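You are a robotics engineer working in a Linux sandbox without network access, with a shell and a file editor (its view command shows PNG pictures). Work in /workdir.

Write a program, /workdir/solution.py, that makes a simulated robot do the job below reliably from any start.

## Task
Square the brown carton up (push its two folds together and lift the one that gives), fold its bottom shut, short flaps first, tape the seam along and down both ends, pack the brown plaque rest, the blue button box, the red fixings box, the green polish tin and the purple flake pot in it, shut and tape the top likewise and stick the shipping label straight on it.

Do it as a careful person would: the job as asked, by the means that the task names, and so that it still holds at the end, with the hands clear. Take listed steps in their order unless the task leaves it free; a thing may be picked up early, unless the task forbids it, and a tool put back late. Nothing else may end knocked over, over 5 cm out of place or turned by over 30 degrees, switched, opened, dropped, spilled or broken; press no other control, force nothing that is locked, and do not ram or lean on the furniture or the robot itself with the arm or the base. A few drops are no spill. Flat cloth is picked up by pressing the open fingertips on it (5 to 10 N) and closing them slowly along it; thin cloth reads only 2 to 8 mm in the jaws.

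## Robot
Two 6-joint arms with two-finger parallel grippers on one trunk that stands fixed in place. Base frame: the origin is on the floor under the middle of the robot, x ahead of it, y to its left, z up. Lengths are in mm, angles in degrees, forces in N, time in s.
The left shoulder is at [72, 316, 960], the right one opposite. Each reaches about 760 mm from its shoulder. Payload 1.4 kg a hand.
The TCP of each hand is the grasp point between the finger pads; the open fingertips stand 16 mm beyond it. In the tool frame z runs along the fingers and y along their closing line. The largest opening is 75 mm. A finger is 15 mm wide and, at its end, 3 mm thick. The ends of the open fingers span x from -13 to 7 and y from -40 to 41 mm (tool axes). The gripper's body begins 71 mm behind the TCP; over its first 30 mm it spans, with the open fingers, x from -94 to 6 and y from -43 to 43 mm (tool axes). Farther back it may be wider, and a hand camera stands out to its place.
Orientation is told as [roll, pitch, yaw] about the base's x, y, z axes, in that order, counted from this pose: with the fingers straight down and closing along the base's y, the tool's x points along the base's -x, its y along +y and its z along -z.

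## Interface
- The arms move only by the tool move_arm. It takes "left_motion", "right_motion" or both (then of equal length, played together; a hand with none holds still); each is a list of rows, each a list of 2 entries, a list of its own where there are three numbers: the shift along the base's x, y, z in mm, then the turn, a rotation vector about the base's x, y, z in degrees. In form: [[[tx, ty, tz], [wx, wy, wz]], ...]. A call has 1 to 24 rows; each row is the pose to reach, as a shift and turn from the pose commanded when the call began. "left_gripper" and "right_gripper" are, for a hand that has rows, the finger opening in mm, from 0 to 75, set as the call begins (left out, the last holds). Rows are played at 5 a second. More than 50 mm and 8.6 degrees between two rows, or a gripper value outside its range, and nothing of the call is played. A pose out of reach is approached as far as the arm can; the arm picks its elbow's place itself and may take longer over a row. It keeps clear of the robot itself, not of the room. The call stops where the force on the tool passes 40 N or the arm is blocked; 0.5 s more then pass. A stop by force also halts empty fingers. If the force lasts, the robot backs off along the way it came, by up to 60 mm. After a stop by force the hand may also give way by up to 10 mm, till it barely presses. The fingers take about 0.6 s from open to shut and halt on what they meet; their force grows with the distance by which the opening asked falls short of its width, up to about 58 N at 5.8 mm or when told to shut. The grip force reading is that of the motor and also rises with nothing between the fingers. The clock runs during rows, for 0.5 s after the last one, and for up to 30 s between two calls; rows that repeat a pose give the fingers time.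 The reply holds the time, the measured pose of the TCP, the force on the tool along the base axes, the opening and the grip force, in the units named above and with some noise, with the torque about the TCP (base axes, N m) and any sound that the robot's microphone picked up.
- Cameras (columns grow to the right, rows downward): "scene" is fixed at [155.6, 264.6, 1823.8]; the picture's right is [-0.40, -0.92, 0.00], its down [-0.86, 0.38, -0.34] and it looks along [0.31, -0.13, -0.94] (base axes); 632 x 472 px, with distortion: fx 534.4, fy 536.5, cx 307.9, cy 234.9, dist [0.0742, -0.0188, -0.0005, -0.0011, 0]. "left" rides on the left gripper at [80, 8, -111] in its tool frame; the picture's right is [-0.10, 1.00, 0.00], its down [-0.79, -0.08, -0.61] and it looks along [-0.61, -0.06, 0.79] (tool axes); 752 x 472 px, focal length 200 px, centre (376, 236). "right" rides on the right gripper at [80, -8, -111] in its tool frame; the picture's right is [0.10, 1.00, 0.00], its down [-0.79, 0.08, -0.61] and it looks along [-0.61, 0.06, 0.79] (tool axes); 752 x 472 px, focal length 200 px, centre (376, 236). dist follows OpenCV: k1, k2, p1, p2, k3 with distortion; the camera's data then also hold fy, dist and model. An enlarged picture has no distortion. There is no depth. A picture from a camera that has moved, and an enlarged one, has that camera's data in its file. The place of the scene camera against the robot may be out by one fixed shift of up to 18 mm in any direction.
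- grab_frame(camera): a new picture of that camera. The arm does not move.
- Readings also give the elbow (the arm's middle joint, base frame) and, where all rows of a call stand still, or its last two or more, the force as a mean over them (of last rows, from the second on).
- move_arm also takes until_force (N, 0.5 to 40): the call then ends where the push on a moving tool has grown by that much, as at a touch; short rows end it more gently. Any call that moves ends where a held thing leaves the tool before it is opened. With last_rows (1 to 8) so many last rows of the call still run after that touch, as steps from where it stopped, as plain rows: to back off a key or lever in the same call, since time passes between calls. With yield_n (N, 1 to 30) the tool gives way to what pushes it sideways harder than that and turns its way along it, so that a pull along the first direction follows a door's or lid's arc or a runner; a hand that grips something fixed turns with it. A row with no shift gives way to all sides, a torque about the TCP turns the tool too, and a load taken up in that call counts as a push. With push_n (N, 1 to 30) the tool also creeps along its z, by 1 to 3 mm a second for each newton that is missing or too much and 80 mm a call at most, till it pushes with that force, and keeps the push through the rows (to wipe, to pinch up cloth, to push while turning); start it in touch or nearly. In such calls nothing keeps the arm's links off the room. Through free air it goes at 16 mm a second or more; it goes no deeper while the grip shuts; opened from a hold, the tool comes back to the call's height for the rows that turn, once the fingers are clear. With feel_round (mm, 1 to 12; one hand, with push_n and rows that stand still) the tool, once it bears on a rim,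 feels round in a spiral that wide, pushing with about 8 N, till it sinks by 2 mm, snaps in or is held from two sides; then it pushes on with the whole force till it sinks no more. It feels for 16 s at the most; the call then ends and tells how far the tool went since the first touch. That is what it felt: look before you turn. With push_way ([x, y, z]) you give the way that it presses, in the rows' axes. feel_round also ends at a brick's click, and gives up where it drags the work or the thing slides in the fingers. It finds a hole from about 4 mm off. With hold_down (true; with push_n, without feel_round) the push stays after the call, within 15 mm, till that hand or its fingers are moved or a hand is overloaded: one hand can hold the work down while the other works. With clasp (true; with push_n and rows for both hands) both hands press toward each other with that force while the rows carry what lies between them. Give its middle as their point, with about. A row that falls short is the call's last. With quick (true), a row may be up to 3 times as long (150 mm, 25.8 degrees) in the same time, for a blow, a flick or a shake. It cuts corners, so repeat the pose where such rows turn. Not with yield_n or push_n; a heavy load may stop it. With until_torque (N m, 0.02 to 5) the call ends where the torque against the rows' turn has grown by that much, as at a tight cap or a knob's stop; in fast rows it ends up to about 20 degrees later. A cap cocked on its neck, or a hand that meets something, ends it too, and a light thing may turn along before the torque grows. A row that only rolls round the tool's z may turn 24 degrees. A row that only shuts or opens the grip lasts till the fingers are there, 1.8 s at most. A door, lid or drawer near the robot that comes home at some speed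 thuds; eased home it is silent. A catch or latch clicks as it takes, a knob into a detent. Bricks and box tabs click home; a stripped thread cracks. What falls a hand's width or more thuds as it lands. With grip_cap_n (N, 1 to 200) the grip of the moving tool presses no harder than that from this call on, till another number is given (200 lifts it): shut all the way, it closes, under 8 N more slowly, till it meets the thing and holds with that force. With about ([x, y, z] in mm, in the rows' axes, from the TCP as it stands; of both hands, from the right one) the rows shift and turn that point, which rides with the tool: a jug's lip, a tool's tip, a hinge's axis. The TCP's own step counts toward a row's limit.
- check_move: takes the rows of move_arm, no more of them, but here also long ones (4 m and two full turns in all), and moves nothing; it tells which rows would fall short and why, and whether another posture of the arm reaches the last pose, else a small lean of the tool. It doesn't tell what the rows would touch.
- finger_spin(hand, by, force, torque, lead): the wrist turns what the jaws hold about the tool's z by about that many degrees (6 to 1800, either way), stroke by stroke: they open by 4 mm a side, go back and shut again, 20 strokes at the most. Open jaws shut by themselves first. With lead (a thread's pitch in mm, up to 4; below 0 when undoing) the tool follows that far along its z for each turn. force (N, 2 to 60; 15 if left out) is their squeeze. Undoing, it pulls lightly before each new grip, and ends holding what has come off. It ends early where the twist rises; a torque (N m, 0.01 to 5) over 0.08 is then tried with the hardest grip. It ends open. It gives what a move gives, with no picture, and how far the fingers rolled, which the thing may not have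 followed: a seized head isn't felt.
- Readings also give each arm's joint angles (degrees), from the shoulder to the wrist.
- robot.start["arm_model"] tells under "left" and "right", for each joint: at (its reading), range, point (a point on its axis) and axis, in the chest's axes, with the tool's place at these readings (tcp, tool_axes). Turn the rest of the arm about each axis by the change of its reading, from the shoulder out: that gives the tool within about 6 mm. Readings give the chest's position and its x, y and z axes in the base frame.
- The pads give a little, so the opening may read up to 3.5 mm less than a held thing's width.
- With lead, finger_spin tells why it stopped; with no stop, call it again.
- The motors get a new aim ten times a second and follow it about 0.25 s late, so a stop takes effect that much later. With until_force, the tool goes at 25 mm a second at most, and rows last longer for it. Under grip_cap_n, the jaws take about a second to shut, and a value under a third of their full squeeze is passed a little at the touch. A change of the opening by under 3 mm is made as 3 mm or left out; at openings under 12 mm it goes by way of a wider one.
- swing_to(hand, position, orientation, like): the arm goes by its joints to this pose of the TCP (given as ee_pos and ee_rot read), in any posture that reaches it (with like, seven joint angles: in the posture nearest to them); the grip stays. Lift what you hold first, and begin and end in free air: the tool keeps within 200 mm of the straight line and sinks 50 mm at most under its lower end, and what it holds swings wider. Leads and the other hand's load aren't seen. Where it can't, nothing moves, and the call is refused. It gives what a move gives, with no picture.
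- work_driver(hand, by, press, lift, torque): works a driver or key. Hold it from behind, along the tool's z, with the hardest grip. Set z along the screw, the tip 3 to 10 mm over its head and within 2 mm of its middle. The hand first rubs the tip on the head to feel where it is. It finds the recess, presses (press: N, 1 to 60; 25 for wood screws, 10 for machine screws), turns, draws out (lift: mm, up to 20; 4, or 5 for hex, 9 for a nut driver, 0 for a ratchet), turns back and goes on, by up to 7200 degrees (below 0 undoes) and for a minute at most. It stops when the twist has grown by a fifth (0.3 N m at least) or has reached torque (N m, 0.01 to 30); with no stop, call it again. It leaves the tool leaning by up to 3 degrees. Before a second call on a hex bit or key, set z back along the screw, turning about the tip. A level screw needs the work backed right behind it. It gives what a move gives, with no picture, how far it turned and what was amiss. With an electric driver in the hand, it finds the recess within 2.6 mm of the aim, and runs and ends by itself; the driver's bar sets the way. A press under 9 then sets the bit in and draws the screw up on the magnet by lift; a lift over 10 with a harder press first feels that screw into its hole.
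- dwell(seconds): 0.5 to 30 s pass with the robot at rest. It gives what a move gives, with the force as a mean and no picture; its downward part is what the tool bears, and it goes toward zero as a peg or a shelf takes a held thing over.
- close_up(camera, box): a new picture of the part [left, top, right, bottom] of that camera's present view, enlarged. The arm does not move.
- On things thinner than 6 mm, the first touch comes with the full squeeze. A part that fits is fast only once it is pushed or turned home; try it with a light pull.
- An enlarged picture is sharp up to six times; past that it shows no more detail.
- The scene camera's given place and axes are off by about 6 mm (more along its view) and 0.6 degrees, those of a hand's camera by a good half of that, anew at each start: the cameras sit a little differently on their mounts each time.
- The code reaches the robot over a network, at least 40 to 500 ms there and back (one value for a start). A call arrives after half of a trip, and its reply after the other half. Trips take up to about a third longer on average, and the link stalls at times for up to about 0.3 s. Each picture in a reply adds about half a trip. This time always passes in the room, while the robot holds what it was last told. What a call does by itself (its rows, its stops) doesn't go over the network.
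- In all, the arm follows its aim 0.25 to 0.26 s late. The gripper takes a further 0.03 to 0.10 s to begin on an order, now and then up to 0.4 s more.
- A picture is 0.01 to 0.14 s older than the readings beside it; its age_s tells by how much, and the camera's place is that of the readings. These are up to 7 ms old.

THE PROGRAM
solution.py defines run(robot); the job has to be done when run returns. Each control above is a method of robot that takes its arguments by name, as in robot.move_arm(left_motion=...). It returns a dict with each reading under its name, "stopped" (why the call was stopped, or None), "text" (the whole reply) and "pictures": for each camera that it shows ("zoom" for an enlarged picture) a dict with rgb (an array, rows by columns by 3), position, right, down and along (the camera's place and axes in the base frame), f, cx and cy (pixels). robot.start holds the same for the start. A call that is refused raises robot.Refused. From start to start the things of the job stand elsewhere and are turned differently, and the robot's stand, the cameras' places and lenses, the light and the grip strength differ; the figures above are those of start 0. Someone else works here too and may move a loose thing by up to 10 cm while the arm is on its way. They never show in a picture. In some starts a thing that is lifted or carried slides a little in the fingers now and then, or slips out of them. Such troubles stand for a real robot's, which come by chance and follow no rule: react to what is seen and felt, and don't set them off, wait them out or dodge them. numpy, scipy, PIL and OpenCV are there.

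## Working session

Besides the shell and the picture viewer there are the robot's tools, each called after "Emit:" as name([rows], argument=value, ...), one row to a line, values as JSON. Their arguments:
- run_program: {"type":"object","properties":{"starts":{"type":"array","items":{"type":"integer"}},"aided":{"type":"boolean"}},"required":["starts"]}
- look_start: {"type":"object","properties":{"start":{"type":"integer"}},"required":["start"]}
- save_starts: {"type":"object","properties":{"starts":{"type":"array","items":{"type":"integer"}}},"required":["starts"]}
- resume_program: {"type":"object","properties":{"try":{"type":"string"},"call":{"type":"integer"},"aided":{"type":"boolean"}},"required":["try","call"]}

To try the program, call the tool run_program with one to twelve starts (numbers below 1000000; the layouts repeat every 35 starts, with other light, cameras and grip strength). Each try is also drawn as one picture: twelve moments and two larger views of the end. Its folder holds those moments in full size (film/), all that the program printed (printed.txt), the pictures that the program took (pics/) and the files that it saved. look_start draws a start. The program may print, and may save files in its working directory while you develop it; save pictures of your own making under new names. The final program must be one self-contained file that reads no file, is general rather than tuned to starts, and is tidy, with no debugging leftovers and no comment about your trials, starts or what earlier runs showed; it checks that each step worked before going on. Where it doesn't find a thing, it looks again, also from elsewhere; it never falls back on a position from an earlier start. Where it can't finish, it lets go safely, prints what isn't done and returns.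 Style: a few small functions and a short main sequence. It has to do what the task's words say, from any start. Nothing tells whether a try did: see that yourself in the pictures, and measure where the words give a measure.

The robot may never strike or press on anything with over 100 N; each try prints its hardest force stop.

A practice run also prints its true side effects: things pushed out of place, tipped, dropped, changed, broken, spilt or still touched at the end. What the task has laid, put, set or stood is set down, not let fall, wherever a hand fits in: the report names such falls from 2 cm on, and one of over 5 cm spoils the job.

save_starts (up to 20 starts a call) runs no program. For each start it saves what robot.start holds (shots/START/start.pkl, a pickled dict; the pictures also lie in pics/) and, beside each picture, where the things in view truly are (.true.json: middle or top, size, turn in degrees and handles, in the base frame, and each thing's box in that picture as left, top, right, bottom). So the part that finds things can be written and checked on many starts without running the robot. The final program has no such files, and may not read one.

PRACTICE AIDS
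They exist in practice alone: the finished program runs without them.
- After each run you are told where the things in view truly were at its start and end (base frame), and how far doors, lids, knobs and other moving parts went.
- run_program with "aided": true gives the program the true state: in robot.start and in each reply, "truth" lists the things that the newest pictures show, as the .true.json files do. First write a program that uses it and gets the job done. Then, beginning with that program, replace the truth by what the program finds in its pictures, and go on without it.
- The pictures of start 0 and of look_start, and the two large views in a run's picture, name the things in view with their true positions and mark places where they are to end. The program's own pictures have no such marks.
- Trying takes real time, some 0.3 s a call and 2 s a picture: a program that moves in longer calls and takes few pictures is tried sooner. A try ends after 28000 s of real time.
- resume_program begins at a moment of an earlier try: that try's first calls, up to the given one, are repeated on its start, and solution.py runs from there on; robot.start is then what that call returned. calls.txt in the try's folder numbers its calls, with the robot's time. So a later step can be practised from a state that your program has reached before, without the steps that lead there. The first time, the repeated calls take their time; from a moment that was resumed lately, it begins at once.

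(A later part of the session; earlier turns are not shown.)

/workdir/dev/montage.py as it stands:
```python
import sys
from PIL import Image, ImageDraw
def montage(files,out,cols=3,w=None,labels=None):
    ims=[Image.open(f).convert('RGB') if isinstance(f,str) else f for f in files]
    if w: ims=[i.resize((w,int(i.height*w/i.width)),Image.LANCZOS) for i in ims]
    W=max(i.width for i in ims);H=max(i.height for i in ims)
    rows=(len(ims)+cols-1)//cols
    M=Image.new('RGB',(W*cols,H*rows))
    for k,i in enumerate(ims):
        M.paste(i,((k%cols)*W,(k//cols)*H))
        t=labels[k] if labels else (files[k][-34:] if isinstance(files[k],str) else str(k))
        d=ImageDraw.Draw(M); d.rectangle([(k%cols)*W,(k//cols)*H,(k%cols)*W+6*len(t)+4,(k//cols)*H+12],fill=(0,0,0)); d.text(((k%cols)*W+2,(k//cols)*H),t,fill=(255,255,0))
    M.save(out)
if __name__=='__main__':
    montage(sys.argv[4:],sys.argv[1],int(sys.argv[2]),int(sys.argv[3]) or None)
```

View /workdir/view/m1.png

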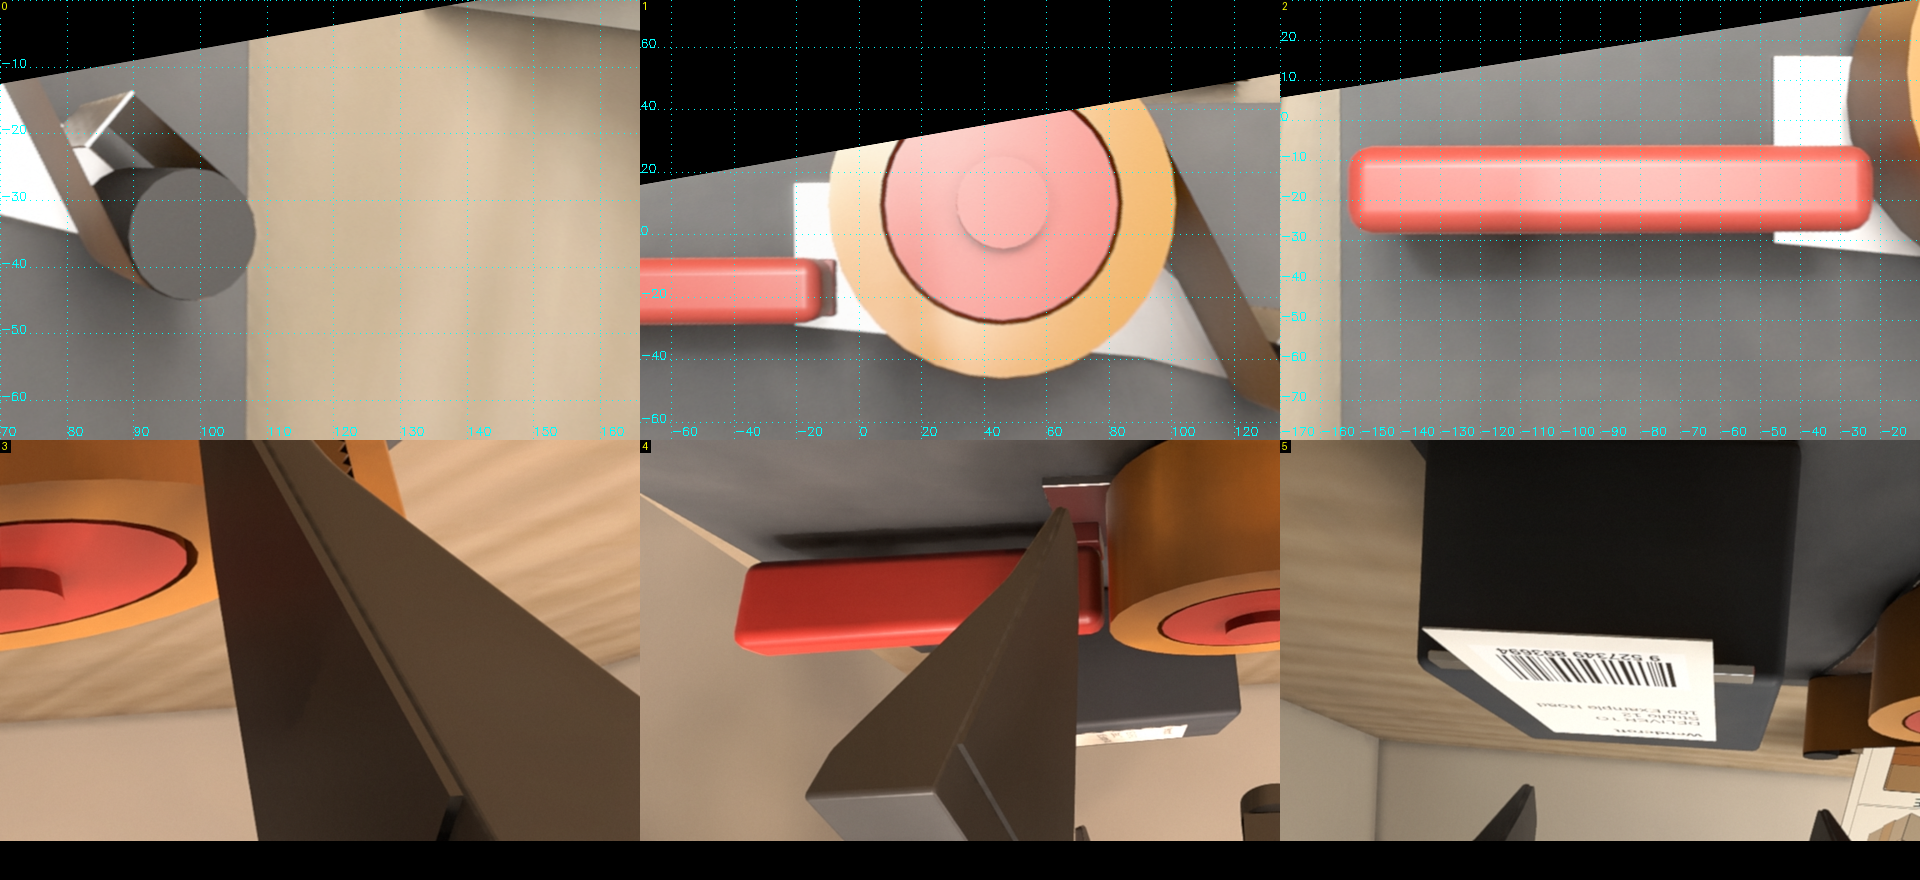

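```bash
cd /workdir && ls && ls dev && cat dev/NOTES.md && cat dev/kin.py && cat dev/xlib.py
```

```text
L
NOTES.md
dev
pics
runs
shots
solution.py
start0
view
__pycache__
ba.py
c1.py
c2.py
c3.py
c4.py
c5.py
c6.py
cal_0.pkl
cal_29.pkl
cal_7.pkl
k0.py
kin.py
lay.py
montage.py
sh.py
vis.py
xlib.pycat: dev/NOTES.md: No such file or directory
```

```bash
cd /workdir && cat solution.py && cat dev/vis.py && cat dev/sh.py && cat L && ls runs
```

```text
import sys; sys.path.insert(0,'/workdir/dev')
from xlib import *
def run(robot):
    b=Bot(robot,7); b.grab('scene')
    g=V(440,-259,784); Rg=rot(Z,6); G=lambda *p: g+Rg@V(*p)
    def cam_at(h,c,R): b.swing(h,c-R@V(80,8*SIGN[h],-111),R); b.call('dwell',seconds=.5)
    R=rot(Y,5)@DOWN
    cam_at('right',G(125,-40,200),rot(Z,-80)@DOWN); b.look(G(125,-30,29),45,'top','right')
    cam_at('right',G(20,-5,230),rot(Z,-80)@DOWN); b.look(G(20,-5,29),90,'roll','right')
    cam_at('right',G(-90,-20,220),rot(Z,-80)@DOWN); b.look(G(-90,-20,14),70,'handle','right')
    cam_at('left',G(90,130,60),rot(Z,-90)@rot(Y,-20)@DOWN@rot(Z,90)) if 0 else None
    cam_at('left',G(30,170,75),rot(Z,-75)@rot(Y,-30)@DOWN); b.look(G(120,-30,0),45,'blade','left'); b.look(G(-80,-20,0),80,'side','left')
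    b.swing('right',*PARK['right'])
    cam_at('right',V(215,-400,885),rot(Y,-55)@DOWN); b.look(V(380,-420,820),60,'label','right')
import numpy as np, cv2, pickle, glob
from kin import *
def cam_R(c):
    R=np.column_stack([c['right'],c['down'],c['along']]); u,_,vt=np.linalg.svd(R); return u@vt
def project(c,P,R=None,t=None):
    R=cam_R(c) if R is None else R; t=c['position'] if t is None else t
    d=(np.asarray(P,float)-t)@R; z=np.maximum(d[...,2],1e-3); x=d[...,0]/z; y=d[...,1]/z
    if 'dist' in c:
        k1,k2,p1,p2,k3=c['dist']; r=np.minimum(x*x+y*y,1.5); g=1+k1*r+k2*r*r+k3*r**3
        x,y=x*g+2*p1*x*y+p2*(r+2*x*x),y*g+p1*(r+2*y*y)+2*p2*x*y
    return np.stack([c['cx']+c['f']*x,c['cy']+c.get('fy',c['f'])*y],-1)
def normalized(c,uv):
    K=np.array([[c['f'],0,c['cx']],[0,c.get('fy',c['f']),c['cy']],[0,0,1.]])
    n=cv2.undistortPoints(np.asarray(uv,float).reshape(-1,1,2),K,np.array(c.get('dist',np.zeros(5)),float)).reshape(-1,2)
    return np.c_[n,np.ones(len(n))]
def ortho(c,z,x=(100,900),y=(-700,700),res=1.,R=None,t=None):
    xs=np.arange(x[1],x[0],-res); ys=np.arange(y[1],y[0],-res)
    P=np.stack(np.broadcast_arrays(xs[:,None],ys[None,:],z),-1)
    uv=project(c,P,R,t).astype(np.float32)-.5
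    return cv2.remap(c['rgb'],uv[...,0],uv[...,1],cv2.INTER_LINEAR),uv+.5
def load(run,pat='*'): return [pickle.load(open(f,'rb')) for f in sorted(glob.glob(f'/workdir/runs/{run}/pk/{pat}.pkl'))]
import sys,glob,os,pickle
sys.path.insert(0,'/workdir/dev')
from montage import *
# usage: sh.py [run|-] cols width [pattern...]
run=sys.argv[1]
if run=='-': run=os.path.basename(sorted(glob.glob('/workdir/runs/*'))[-1])
fs=sorted(set(f for p in (sys.argv[4:] or ['*']) for f in glob.glob(f'/workdir/runs/{run}/pk/{p}.pkl')))
montage([Image.fromarray(pickle.load(open(f,'rb'))['rgb']) for f in fs],'/workdir/view/m1.png',int(sys.argv[2]),int(sys.argv[3]) or None,[os.path.basename(f)[:-4] for f in fs])
#!/bin/bash
d=$(ls -d /workdir/runs/* | tail -1); echo $d; cat $d/log.txt; date +%T
003_start7
004_start2
005_start0
005_start29
005_start7
006_start29
007_start29
008_start29
009_start29
010_start29
011_start7
```

```bash
cd /workdir && cat dev/kin.py && cat dev/xlib.py
```

```text
import numpy as np
from scipy.spatial.transform import Rotation
np.set_printoptions(precision=1,suppress=True,linewidth=170)
X,Y,Z=np.eye(3)
DOWN=np.diag([-1.,1.,-1.])
SIGN={'left':1.,'right':-1.}
LIMITS=np.array([[-148,173],[-88,118],[2,175],[-88,88],[2,178],[-118,118.]])
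def rot(axis,deg):
    a=np.asarray(axis,float); return Rotation.from_rotvec(a/np.linalg.norm(a)*np.radians(deg)).as_matrix()
def rotv(v): return Rotation.from_rotvec(np.radians(v)).as_matrix()
def logv(R): return np.degrees(Rotation.from_matrix(R).as_rotvec())
def unit(v):
    v=np.asarray(v,float); return v/np.linalg.norm(v)
def V(*a): return np.array(a,float)
def from_rpy(e): return Rotation.from_euler('xyz',e,degrees=True).as_matrix()@DOWN
def to_rpy(R): return Rotation.from_matrix(R@DOWN).as_euler('xyz',degrees=True)
def frame(z,x=None,y=None):
    z=unit(z)
    if x is None: x=np.cross(y,z)
    x=unit(np.asarray(x,float)-z*(z@np.asarray(x,float)))
    return np.column_stack([x,np.cross(z,x),z])
def _rx(a): c,s=np.cos(a),np.sin(a); return np.array([[1,0,0],[0,c,-s],[0,s,c]])
def _ry(a): c,s=np.cos(a),np.sin(a); return np.array([[c,0,s],[0,1,0],[-s,0,c]])
def _rz(a): c,s=np.cos(a),np.sin(a); return np.array([[c,-s,0],[s,c,0],[0,0,1]])
def fk(side,q,full=False):
    s=SIGN[side]; q=np.radians(q)
    p0=V(60,300*s,960); R=_rz(-s*q[0]); p1=p0+20*R[:,0]; a=R[:,1]
    p2=p1+264*(R@_ry(q[1]))[:,2]
    p3=p2+252.25*(R@_ry(q[1]+q[2]-np.radians(13.765)))[:,2]
    R=R@_ry(q[1]+q[2]+q[3]); p4=p3+74*R[:,2]; a5=-s*R[:,0]
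    R=R@_rx(-s*(q[4]-np.pi/2))@_rz(-s*q[5])
    p=p4+R@V(44,0,166.3)
    if full: return p,R,np.array([p0,p1,p2,p3,p4,p4]),np.array([-s*Z,a,a,a,a5,-s*R[:,2]])
    return p,R
def ik(side,p,R):
    """joint angles and margin to the nearest limit (deg); reach shortfall counts as negative margin"""
    s=SIGN[side]; w=p-R@V(44,0,166.3)-V(60,300*s,960)
    az=np.arctan2(w[1],w[0]); M=_rz(-az)@R; z=M[:,2]
    pitch=np.arctan2(z[0],z[2])
    if pitch<-0.5: pitch+=2*np.pi
    b=-np.arcsin(np.clip(z[1],-1,1)); N=_rx(-b)@_ry(-pitch)@M; c=np.arctan2(N[1,0],N[0,0])
    r=np.hypot(w[0],w[1])-20-74*np.sin(pitch); h=w[2]-74*np.cos(pitch); d=np.hypot(r,h)
    e=np.arccos(np.clip((d*d-264**2-252.25**2)/(2*264*252.25),-1,1))
    q2=np.arctan2(r,h)-np.arctan2(252.25*np.sin(e),264+252.25*np.cos(e)); q3=e+np.radians(13.765)
    q=np.degrees([-s*az,q2,q3,pitch-q2-q3,np.pi/2-s*b,-s*c])
    return q,min((q-LIMITS[:,0]).min(),(LIMITS[:,1]-q).min(),516.25-d)
def six(q): return np.array(q)[[0,1,3,4,5,6]]
if __name__=='__main__':
    from lay import start
    for s in (0,3):
        d=start(s)
        for h in SIGN:
            q=six(d[h+'_joint angles']); p,R=fk(h,q); print(p-d[h+'_ee_pos'],to_rpy(R)-d[h+'_ee_rot'],ik(h,p,R)[0]-q)
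    q=V(20,30,80,-20,40,70); print(ik('left',*fk('left',q)),ik('right',*fk('right',q)))
def sag(side,q):
    p,R,O,A=fk(side,q,True); tq=np.einsum('ij,ij->i',np.cross(p+R@V(-44,0,-130)-O,-Z),A)
    return V(0,0,0,.2,.3,0)*np.tanh(tq/15)+V(0,.3,.2,0,0,0)*tq/300
import pickle,time,os
from kin import *
class Bot:
    def __init__(s,robot,cal):
        import sys; sys.stdout=open('log.txt','w',buffering=1)
        s.cal=pickle.load(open(f'/workdir/dev/cal_{cal}.pkl','rb')); s.off={'left':s.cal['x'][:6],'right':s.cal['x'][12:18]}; s.WR=rot(Z,s.cal['yaw']); s.Wt=s.cal['t']
        s.r=robot; s.last=robot.start; s.n=0; s.shots=[]
        if 'left_ee_pos' not in s.last: s.last=robot.dwell(seconds=0.5); s.n+=1
        s.cmd={h:s.pose(h) for h in SIGN}; s.scene=None
        if 'scene' in robot.start.get('pictures',{}): s.scene=robot.start['pictures']['scene']
    def resume(s,tr,call):
        st=pickle.load(open(f'/workdir/runs/{tr}/state.pkl','rb')); s.cmd=st['cmd'][call]; s.scene=st['scene']; s.n+=call; s.hist=st['cmd']
    hist={}
    def call(s,name,**k):
        s.n+=1
        r=getattr(s.r,name)(**k)
        if 'left_ee_pos' in r: s.last=r
        return r
    def mark(s,label=''):
        s.hist[s.n]=dict(s.cmd); pickle.dump(dict(cmd=s.hist,scene=s.scene),open('state.pkl','wb'))
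        if label: print('== call',s.n,'t',s.last['time'],label)
    def raw(s,h): return np.array(s.last[h+'_ee_pos']),from_rpy(s.last[h+'_ee_rot'])
    def pose(s,h):
        q=s.q(h); p,R=fk(h,q+s.off[h]+sag(h,q)); return s.WR@p+s.Wt,s.WR@R
    def joints(s,h,p,R):
        q,m=ik(h,s.WR.T@(np.asarray(p,float)-s.Wt),s.WR.T@R); q=q-s.off[h]-sag(h,q)
        return q,min((q-LIMITS[:,0]).min(),(LIMITS[:,1]-q).min(),q[2]-15)
    def order(s,h,p,R): return fk(h,s.joints(h,p,R)[0])
    def q(s,h): return six(s.last[h+'_joint angles'])
    def force(s,h): return np.array(s.last[h+'_wrist_force'])
    def swing(s,h,p,R):
        q,m=s.joints(h,p,R); po,Ro=fk(h,q)
        if m<1: print('  LIMIT swing',h,q,m)
        r=s.call('swing_to',hand=h,position=[float(x) for x in po],orientation=[float(x) for x in to_rpy(Ro)],like=[float(x) for x in np.insert(q,2,0)])
        s.cmd[h]=(np.array(p,float),R)
        if r['stopped']: print('STOP swing',r['stopped']); s.cmd[h]=s.pose(h)
        s.mark(); return r
    def move(s,left=None,right=None,step=40,turn=8,lg=None,rg=None,hold=0,**kw):
        W={h:(w if isinstance(w,list) else [w]) for h,w in (('left',left),('right',right)) if w is not None}
        G={h:g for h,g in (('left',lg),('right',rg)) if g is not None}
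        nw=max([len(w) for w in W.values()]+[1])
        for h in G: W.setdefault(h,[s.cmd[h]])
        for h in W: W[h]=W[h]+[W[h][-1]]*(nw-len(W[h]))
        path={h:[] for h in W}; cur={h:s.cmd[h] for h in W}
        for i in range(nw):
            D={h:(np.asarray(W[h][i][0],float)-cur[h][0],logv(W[h][i][1]@cur[h][1].T)) for h in W}
            n=max(1,int(np.ceil(max(max(np.linalg.norm(d)/step,np.linalg.norm(w)/turn) for d,w in D.values())-1e-6)))
            for h in W:
                path[h]+=[(cur[h][0]+D[h][0]*k/n,rotv(D[h][1]*k/n)@cur[h][1]) for k in range(1,n+1)]; cur[h]=path[h][-1]
        for h in W:
            path[h]+=[path[h][-1]]*hold
            ms=[s.joints(h,*x) for x in path[h]]; w=min(ms,key=lambda a:a[1])
            if w[1]<1: print('  LIMIT',h,w)
        N=len(next(iter(path.values())))
        for a in range(0,N,24):
            args=dict(kw)
            for h in W:
                p0,R0=s.order(h,*s.cmd[h]); args[h+'_motion']=[[(p-p0).tolist(),logv(R@R0.T).tolist()] for p,R in [s.order(h,*x) for x in path[h][a:a+24]]]
                if h in G and a==0: args[h+'_gripper']=float(G[h])
            r=s.call('move_arm',**args)
            for h in W: s.cmd[h]=path[h][min(a+24,N)-1]
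            notes=[l for l in r['text'].split('\n') if not l.startswith(('left_','right_','time','chest')) and 'joints allow' not in l and 'stops so far' not in l]
            if notes: print('  NOTE',s.n,notes)
            if r['stopped'] or 'out of reach' in r['text']:
                for h in W:
                    if r['stopped'] or h+' hand out of' in r['text']: s.cmd[h]=s.pose(h)
                if r['stopped']: break
        s.mark(); return r
    def rel(s,h,d,R=None): return (s.cmd[h][0]+np.asarray(d,float),s.cmd[h][1] if R is None else R)
    def show(s,*hs):
        for h in hs or SIGN:
            p,R=s.pose(h); print('  ',s.n,h[0],'p',p,'e',p-s.cmd[h][0],'er',logv(R@s.cmd[h][1].T),'F',s.force(h),'w',s.last[h+'_width'])
    def _keep(s,r,cam,key,label):
        pic=dict(r['pictures'][key]); pic.update(true={h:s.pose(h) for h in SIGN},cam=cam,n=s.n,label=label,truth=r.get('truth'),read={k:v for k,v in s.last.items() if k.startswith(('left','right'))},cmd=dict(s.cmd))
        from vis import cam_R
        x=s.cal['x']
        if cam=='scene': t=s.WR@(pic['position']+x[24:27])+s.Wt; R=s.WR@rotv(x[27:30])@cam_R(pic)
        else:
            y=x[:12] if cam=='left' else x[12:24]; p0,R0=s.raw(cam); p1,R1=s.pose(cam); dR=R1@rotv(y[6:9])@R0.T; t=p1+R1@y[9:12]+dR@(pic['position']-p0); R=dR@cam_R(pic)
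        pic.update(position=t,right=R[:,0],down=R[:,1],along=R[:,2])
        if key=='scene': s.scene=pic
        os.makedirs('pk',exist_ok=True); pickle.dump(pic,open('pk/%03d_%s.pkl'%(s.n,label or cam),'wb')); s.mark(); return pic
    def grab(s,cam,label=''): return s._keep(s.call('grab_frame',camera=cam),cam,cam,label)
    def zoom(s,cam,box,label=''): return s._keep(s.call('close_up',camera=cam,box=[int(b) for b in box]),cam,'zoom',label)
    def look(s,p,half,label='',cam='scene'):
        if cam=='scene': c=s.scene; W,H=632,472
        else:
            hp,R=s.pose(cam); g=SIGN[cam]; W,H=752,472
            c=dict(position=hp+R@V(80,8*g,-111),right=R@V(-.1*g,.995,0),down=R@V(-.786,-.079*g,-.61),along=R@V(-.607,-.06*g,.79),f=200,cx=376,cy=236)
        d=np.array(p)-c['position']; z=d@c['along']
        u=c['cx']+c['f']*(d@c['right'])/z; v=c['cy']+c['f']*(d@c['down'])/z; h=min(half*c['f']/abs(z),H/2); w=h*W/H
        u=np.clip(u,w,W-w); v=np.clip(v,h,H-h)
        return s.zoom(cam,[u-w,v-h,u+w,v+h],label)
def things(pic): return {x['name'].replace('brown carton ','').replace('brown carton','carton'):x for x in pic['truth']}
def carton(pic):
    T=things(pic); c=T.get('carton')
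    out=' carton %s yaw %s tilt %s'%(c['centre'],c['yaw'],c['tilt']) if c else ' carton ?'
    out+=' |'+' '.join('%s=%d'%(''.join(w[0] for w in n.split()),x['now']) for n,x in sorted(T.items()) if 'now' in x)
    print(out); return T

def tip(p,R,off=(0,0,16)): return np.asarray(p,float)-R@np.asarray(off,float),R
PARK={h:fk(h,V(-70,-20,100,70,90,0)) for h in SIGN}
```

```bash
cd /workdir && cat dev/ba.py && cat dev/c6.py && cat dev/lay.py && cat dev/montage.py
```

```text
import sys; sys.path.insert(0,'/workdir/dev')
from vis import *
from scipy.sparse.csgraph import connected_components
from scipy.sparse import coo_matrix
sift=cv2.SIFT_create(contrastThreshold=0.015,edgeThreshold=8)
def handmask(Ps,h):
    g=np.array([cv2.cvtColor(p['rgb'],cv2.COLOR_RGB2GRAY) for p in Ps if p['cam']==h and p['f']<250]).astype(float)
    return cv2.dilate((np.percentile(g,85,0)<135).astype(np.uint8),np.ones((13,13)))==0
def feats(c,mask):
    out=[]
    for k,(o,u,v,W,H) in enumerate(((V(800,650,757),-Y,-X,1300,620),(V(870,400,1050),-Y,-unit([.53,0,1]),900,420))):
        P=o+np.arange(W)[None,:,None]*u+np.arange(H)[:,None,None]*v
        uv=project(c,P).astype(np.float32)-.5
        g=cv2.remap(cv2.cvtColor(c['rgb'],cv2.COLOR_RGB2GRAY),uv[...,0],uv[...,1],cv2.INTER_CUBIC)
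        m=cv2.remap(mask.astype(np.uint8),uv[...,0],uv[...,1],cv2.INTER_NEAREST)
        J=np.stack([np.gradient(uv,axis=0),np.gradient(uv,axis=1)],-1); det=abs(np.linalg.det(J)); fro=np.sqrt((J**2).sum((-1,-2)))
        m=cv2.erode(m&(det/(fro+1e-9)>.2),np.ones((15,15)))
        kp=sift.detect(g,m); kp=list({(round(p.pt[0]),round(p.pt[1])):p for p in kp if 2.5<p.size<16}.values())
        for p in kp: p.angle=0
        if not kp: out.append((np.zeros((0,2)),None,np.zeros((0,3)))); continue
        kp,de=sift.compute(g,kp); pt=np.array([p.pt for p in kp])-.25
        d=(o+pt[:,:1]*u+pt[:,1:]*v-c['position'])@cam_R(c)
        out.append((pt,de,d/np.linalg.norm(d,axis=1,keepdims=True)))
    return out
def tracks(Ps):
    M={h:handmask(Ps,h) for h in SIGN}; M['scene']=np.ones((472,632),bool)
    F=[feats(p,M[p['cam']]) for p in Ps]; view=[];ray=[];off={}
    for i,f in enumerate(F):
        for k in range(2): off[i,k]=len(view); view+=[i]*len(f[k][0]); ray+=list(f[k][2])
    E=[]
    for i in range(len(F)):
        for j in range(i):
            for k in range(2):
                a,b=F[i][k],F[j][k]
                if len(a[0])<3 or len(b[0])<3: continue
                D=np.sqrt(np.maximum((a[1]**2).sum(1)[:,None]+(b[1]**2).sum(1)-2*a[1]@b[1].T,0)); D[np.linalg.norm(a[0][:,None]-b[0],axis=2)>110]=1e4
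                n=D.argmin(1); s=np.sort(D,1); ok=(s[:,0]<.6*s[:,1])&(s[:,0]<200)&(D.argmin(0)[n]==np.arange(len(n)))
                ia=np.nonzero(ok)[0]; d=a[0][ia]-b[0][n[ia]]
                good=((np.linalg.norm(d[:,None]-d,axis=2)<1.5+.08*np.linalg.norm(a[0][ia][:,None]-a[0][ia],axis=2))&(np.linalg.norm(a[0][ia][:,None]-a[0][ia],axis=2)<90)).sum(1)>=3
                E+=[(off[i,k]+x,off[j,k]+n[x]) for x in ia[good]]
    E=np.array(E); N=len(view); _,lab=connected_components(coo_matrix((np.ones(len(E)),E.T),(N,N)),directed=False)
    keep=np.bincount(lab)[lab]>=3
    return np.array(view)[keep],np.unique(lab[keep],return_inverse=True)[1],np.array(ray)[keep]
def skew(v):
    o=np.zeros(v.shape[:-1]); return np.stack([np.stack([o,-v[...,2],v[...,1]],-1),np.stack([v[...,2],o,-v[...,0]],-1),np.stack([-v[...,1],v[...,0],o],-1)],-2)
def solve(poses,sig,view,tr,ray,x=None,scales=(30,15,8,4,4,2,2,2,2,2),noise=1.0):
    """residual in mrad"""
    x=np.zeros(len(sig)) if x is None else x.copy(); nt=tr.max()+1; w=np.ones(len(view)); dist=np.full(len(view),400.)
    for sc in scales:
        T,R=poses(x); nv=len(T); Jx=np.zeros((nv,6,len(x)))
        for k in range(len(x)):
            if sig[k]<1e-5: continue
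            e=x.copy(); e[k]+=1e-2; T1,R1=poses(e); A=R1@R.transpose(0,2,1); Jx[:,:3,k]=(T1-T)*100; Jx[:,3:,k]=np.stack([A[:,2,1]-A[:,1,2],A[:,0,2]-A[:,2,0],A[:,1,0]-A[:,0,1]],1)*50
        d=np.einsum('nij,nj->ni',R[view],ray); Pm=np.eye(3)-d[:,:,None]*d[:,None,:]
        for _ in range(3):
            W=w*(1000/dist/noise)**2; A=np.zeros((nt,3,3)); b=np.zeros((nt,3)); np.add.at(A,tr,Pm*W[:,None,None]); np.add.at(b,tr,np.einsum('nij,nj->ni',Pm,T[view])*W[:,None])
            A+=np.eye(3)*1e-6; P=np.linalg.solve(A,b[...,None])[...,0]; v=P[tr]-T[view]; dist=np.maximum(np.linalg.norm(v,axis=1),100); u=v/dist[:,None]; r=(u-d)*dist[:,None]; e=np.linalg.norm(r,axis=1)*1000/dist; w=1/(1+(e/sc)**2)**2
        Pm=np.eye(3)-u[:,:,None]*u[:,None,:]; W=w*(1000/dist/noise)**2; A=np.zeros((nt,3,3))+np.eye(3)*1e-6; np.add.at(A,tr,Pm*W[:,None,None])
        Jc=np.concatenate([-Pm,skew(d)*dist[:,None,None]],2)
        U=np.zeros((nv,6,6)); g=np.zeros((nv,6)); np.add.at(U,view,np.einsum('nij,nik,n->njk',Jc,Jc,W)); np.add.at(g,view,np.einsum('nij,ni,n->nj',Jc,r,W))
        B=np.zeros((nt,nv,3,6)); np.add.at(B,(tr,view),Pm@Jc*W[:,None,None]); B=B.transpose(0,2,1,3).reshape(nt,3,-1); gp=np.zeros((nt,3)); np.add.at(gp,tr,np.einsum('nij,nj,n->ni',Pm,r,W))
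        AB=np.linalg.solve(A,B); S=-B.reshape(nt*3,-1).T@AB.reshape(nt*3,-1)
        for i in range(nv): S[6*i:6*i+6,6*i:6*i+6]+=U[i]
        g=g.ravel()-AB.reshape(nt*3,-1).T@gp.ravel(); J=Jx.reshape(nv*6,-1); H=J.T@S@J+np.diag(1/sig**2)
        x-=np.linalg.solve(H,J.T@g+x/sig**2)
    return x,e,P,np.sqrt(np.diag(np.linalg.inv(H)))
if __name__=='__main__':
    for run in sys.argv[1:]:
        t=tracks(load(run)); pickle.dump(t,open(f'/workdir/runs/{run}/tracks.pkl','wb')); print(run,len(t[0]),t[1].max(),np.bincount(t[0]))
from ba import *
np.set_printoptions(precision=2)
for run in sys.argv[1:]:
    Ps=load(run); view,tr,ray=pickle.load(open(f'/workdir/runs/{run}/tracks.pkl','rb'))
    for p in Ps:
        p['R']=cam_R(p); p['c']=None
        if p['cam']!='scene':
            h=p['cam']; p['q']=six(p['read'][h+'_joint angles']); p['q']+=sag(h,p['q']); p['fk']=np.array(p['read'][h+'_ee_pos']),from_rpy(p['read'][h+'_ee_rot'])
    def poses(x):
        T=[];R=[]
        for i,p in enumerate(Ps):
            h=p['cam']
            if h=='scene': T.append(p['position']+x[24:27]); R.append(rotv(x[27:30])@p['R']); continue
            y=x[:12] if h=='left' else x[12:24]; key=np.r_[y,x[30+6*i:36+6*i]].tobytes()
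            if p['c']!=key:
                p0,R0=p['fk']; p1,R1=fk(h,p['q']+y[:6]+x[30+6*i:36+6*i]); p1=p1+R1@y[9:12]; dR=R1@rotv(y[6:9])@R0.T; p['c']=key; p['v']=p1+dR@(p['position']-p0),dR@p['R']
            T.append(p['v'][0]); R.append(p['v'][1])
        return np.array(T),np.array(R)
    x,er,P,sd=solve(poses,np.array(([2,.3,.3,3,3,3]+[.3]*3+[3]*3)*2+[15]*3+[1]*3+[.1]*6*len(Ps)),view,tr,ray,scales=(40,20,10,10,5,5,3,3,3,2,2,2))
    print(run,'med %.2f'%np.median(er),'\n L',x[:12],'\n R',x[12:24],'\n S',x[24:30])
    T={t['name']:t for p in Ps for t in p['truth']}; TT,RR=poses(x); A=[];B=[]
    for n,h in (('shipping label','right'),('green polish tin','left')):
        t=T[n]; c=np.array(t['centre'])+[0,0,t['size'][2]/2]
        I=[i for i,p in enumerate(Ps) if p['cam']==h and 40<project(p,c)[1]<190 and 40<project(p,c)[0]<710]; M=np.zeros((3,3)); b=np.zeros(3)
        for i in I:
            o=ortho(Ps[i],c[2],(c[0]-90,c[0]+90),(c[1]-60,c[1]+60),.5,RR[i],TT[i])[0].astype(int)
            m=o[...,2]>.7*o[140:220,100:140,2].max() if h=='right' else o[...,1]>o[...,0]+8
            cs=max(cv2.findContours(cv2.morphologyEx(m.astype(np.uint8),cv2.MORPH_OPEN,np.ones((3,3))),0,1)[0],key=cv2.contourArea)
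            if h=='right':
                mm=np.zeros(m.shape,np.uint8); cv2.drawContours(mm,[cs],0,1,-1); cs=max(cv2.findContours(cv2.morphologyEx(mm,cv2.MORPH_OPEN,np.ones((31,31))),0,1)[0],key=cv2.contourArea)
            (u,v),sz,a=cv2.minAreaRect(cs); q=c+[90-v/2,60-u/2,0]
            if abs(max(sz)/2-max(t['size']))>(3 if h=='right' else 8): continue
            d=unit(q-TT[i]); Pm=np.eye(3)-np.outer(d,d); M+=Pm; b+=Pm@q
        q=np.linalg.solve(M,b); print(n,q-c,np.trace(M)/2); A.append(q);B.append(c)
    A=np.array(A);B=np.array(B); ang=lambda d:np.degrees(np.arctan2(d[1],d[0])); yaw=ang(B[1]-B[0])-ang(A[1]-A[0]); t=B.mean(0)-rot(Z,yaw)@A.mean(0); t[2]=B[0,2]-A[0,2]; print(yaw,t)
    pickle.dump(dict(x=x[:30],yaw=yaw,t=t),open(f'/workdir/dev/cal_{run.split("start")[1]}.pkl','wb'))
import json,pickle,numpy as np
def truth(s):
    T={}
    for c in ('scene','left','right'):
        for x in json.load(open(f'/workdir/shots/{s}/pics/000_{c}.true.json'))['things']: T.setdefault(x['name'],x)
    return T
def start(s): return pickle.load(open(f'/workdir/shots/{s}/start.pkl','rb'))
if __name__=='__main__':
  names=set()
  for s in range(35):
    T=truth(s); d=start(s); names|=set(T)
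    def f(n):
        x=T.get(n)
        if not x: return '      -        '
        c=x.get('centre',x.get('top')); return '%4d %4d %3d %4d'%(c[0],c[1],c[2],x['yaw'])
    p=d['pictures']['scene']
    print('%2d'%s,'C',f('brown carton inside'),'|G',f('red tape gun'),'|L',f('shipping label'),'|tin',f('green polish tin'),'|cam',p['position'].round().astype(int),int(p['f']))
  print(names)
import sys
from PIL import Image, ImageDraw
def montage(files,out,cols=3,w=None,labels=None):
    ims=[Image.open(f).convert('RGB') if isinstance(f,str) else f for f in files]
    if w: ims=[i.resize((w,int(i.height*w/i.width)),Image.LANCZOS) for i in ims]
    W=max(i.width for i in ims);H=max(i.height for i in ims)
    rows=(len(ims)+cols-1)//cols
    M=Image.new('RGB',(W*cols,H*rows))
    for k,i in enumerate(ims):
        M.paste(i,((k%cols)*W,(k//cols)*H))
        t=labels[k] if labels else (files[k][-34:] if isinstance(files[k],str) else str(k))
        d=ImageDraw.Draw(M); d.rectangle([(k%cols)*W,(k//cols)*H,(k%cols)*W+6*len(t)+4,(k//cols)*H+12],fill=(0,0,0)); d.text(((k%cols)*W+2,(k//cols)*H),t,fill=(255,255,0))
    M.save(out)
if __name__=='__main__':
    montage(sys.argv[4:],sys.argv[1],int(sys.argv[2]),int(sys.argv[3]) or None)
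```

View /workdir/start0/pics/000_scene.png

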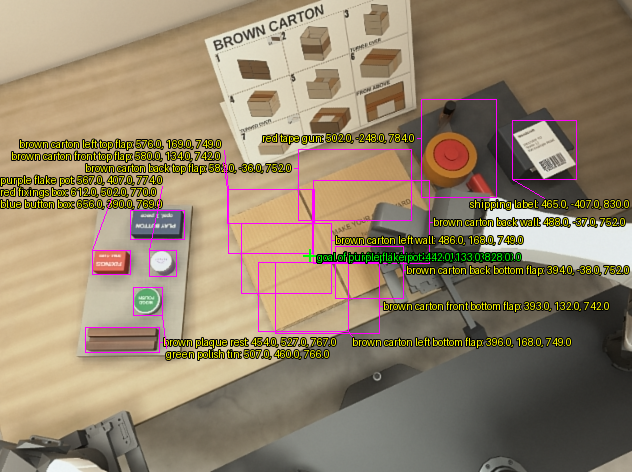

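```bash
cd /workdir && ls runs/011_start7/pk runs/011_start7/pics && python3 dev/sh.py 011_start7 2 752 && cat runs/011_start7/log.txt; cat runs/011_start7/calls.txt
```

```text
runs/011_start7/pics:
000_left.json
000_left.png
000_right.json
000_right.png
000_scene.json
000_scene.png
001_scene.json
001_scene.png
004_zoom.json
004_zoom.png
008_zoom.json
008_zoom.png
011_zoom.json
011_zoom.png
015_zoom.json
015_zoom.png
016_zoom.json
016_zoom.png
020_zoom.json
020_zoom.png

runs/011_start7/pk:
001_scene.pkl
004_top.pkl
007_roll.pkl
010_handle.pkl
013_blade.pkl
014_side.pkl
018_label.pkl
  LIMIT swing right [-11.3  74.3  13.6  95.5  89.1  67.3] -7.481088027920606
  LIMIT swing left [ 48.7  82.4  13.4  58.   77.4 -25.7] -1.6472619782404934
1 0.1 s grab_frame
2 1.7 s swing_to
3 2.8 s dwell
4 2.9 s close_up
5 4.1 s swing_to
6 5.1 s dwell
7 5.2 s close_up
8 6.4 s swing_to
9 7.5 s dwell
10 7.5 s close_up
11 9.3 s swing_to
12 10.4 s dwell
13 10.4 s close_up
14 10.5 s close_up
15 11.9 s swing_to
16 13.3 s swing_to
17 14.3 s dwell
18 14.4 s close_up
```

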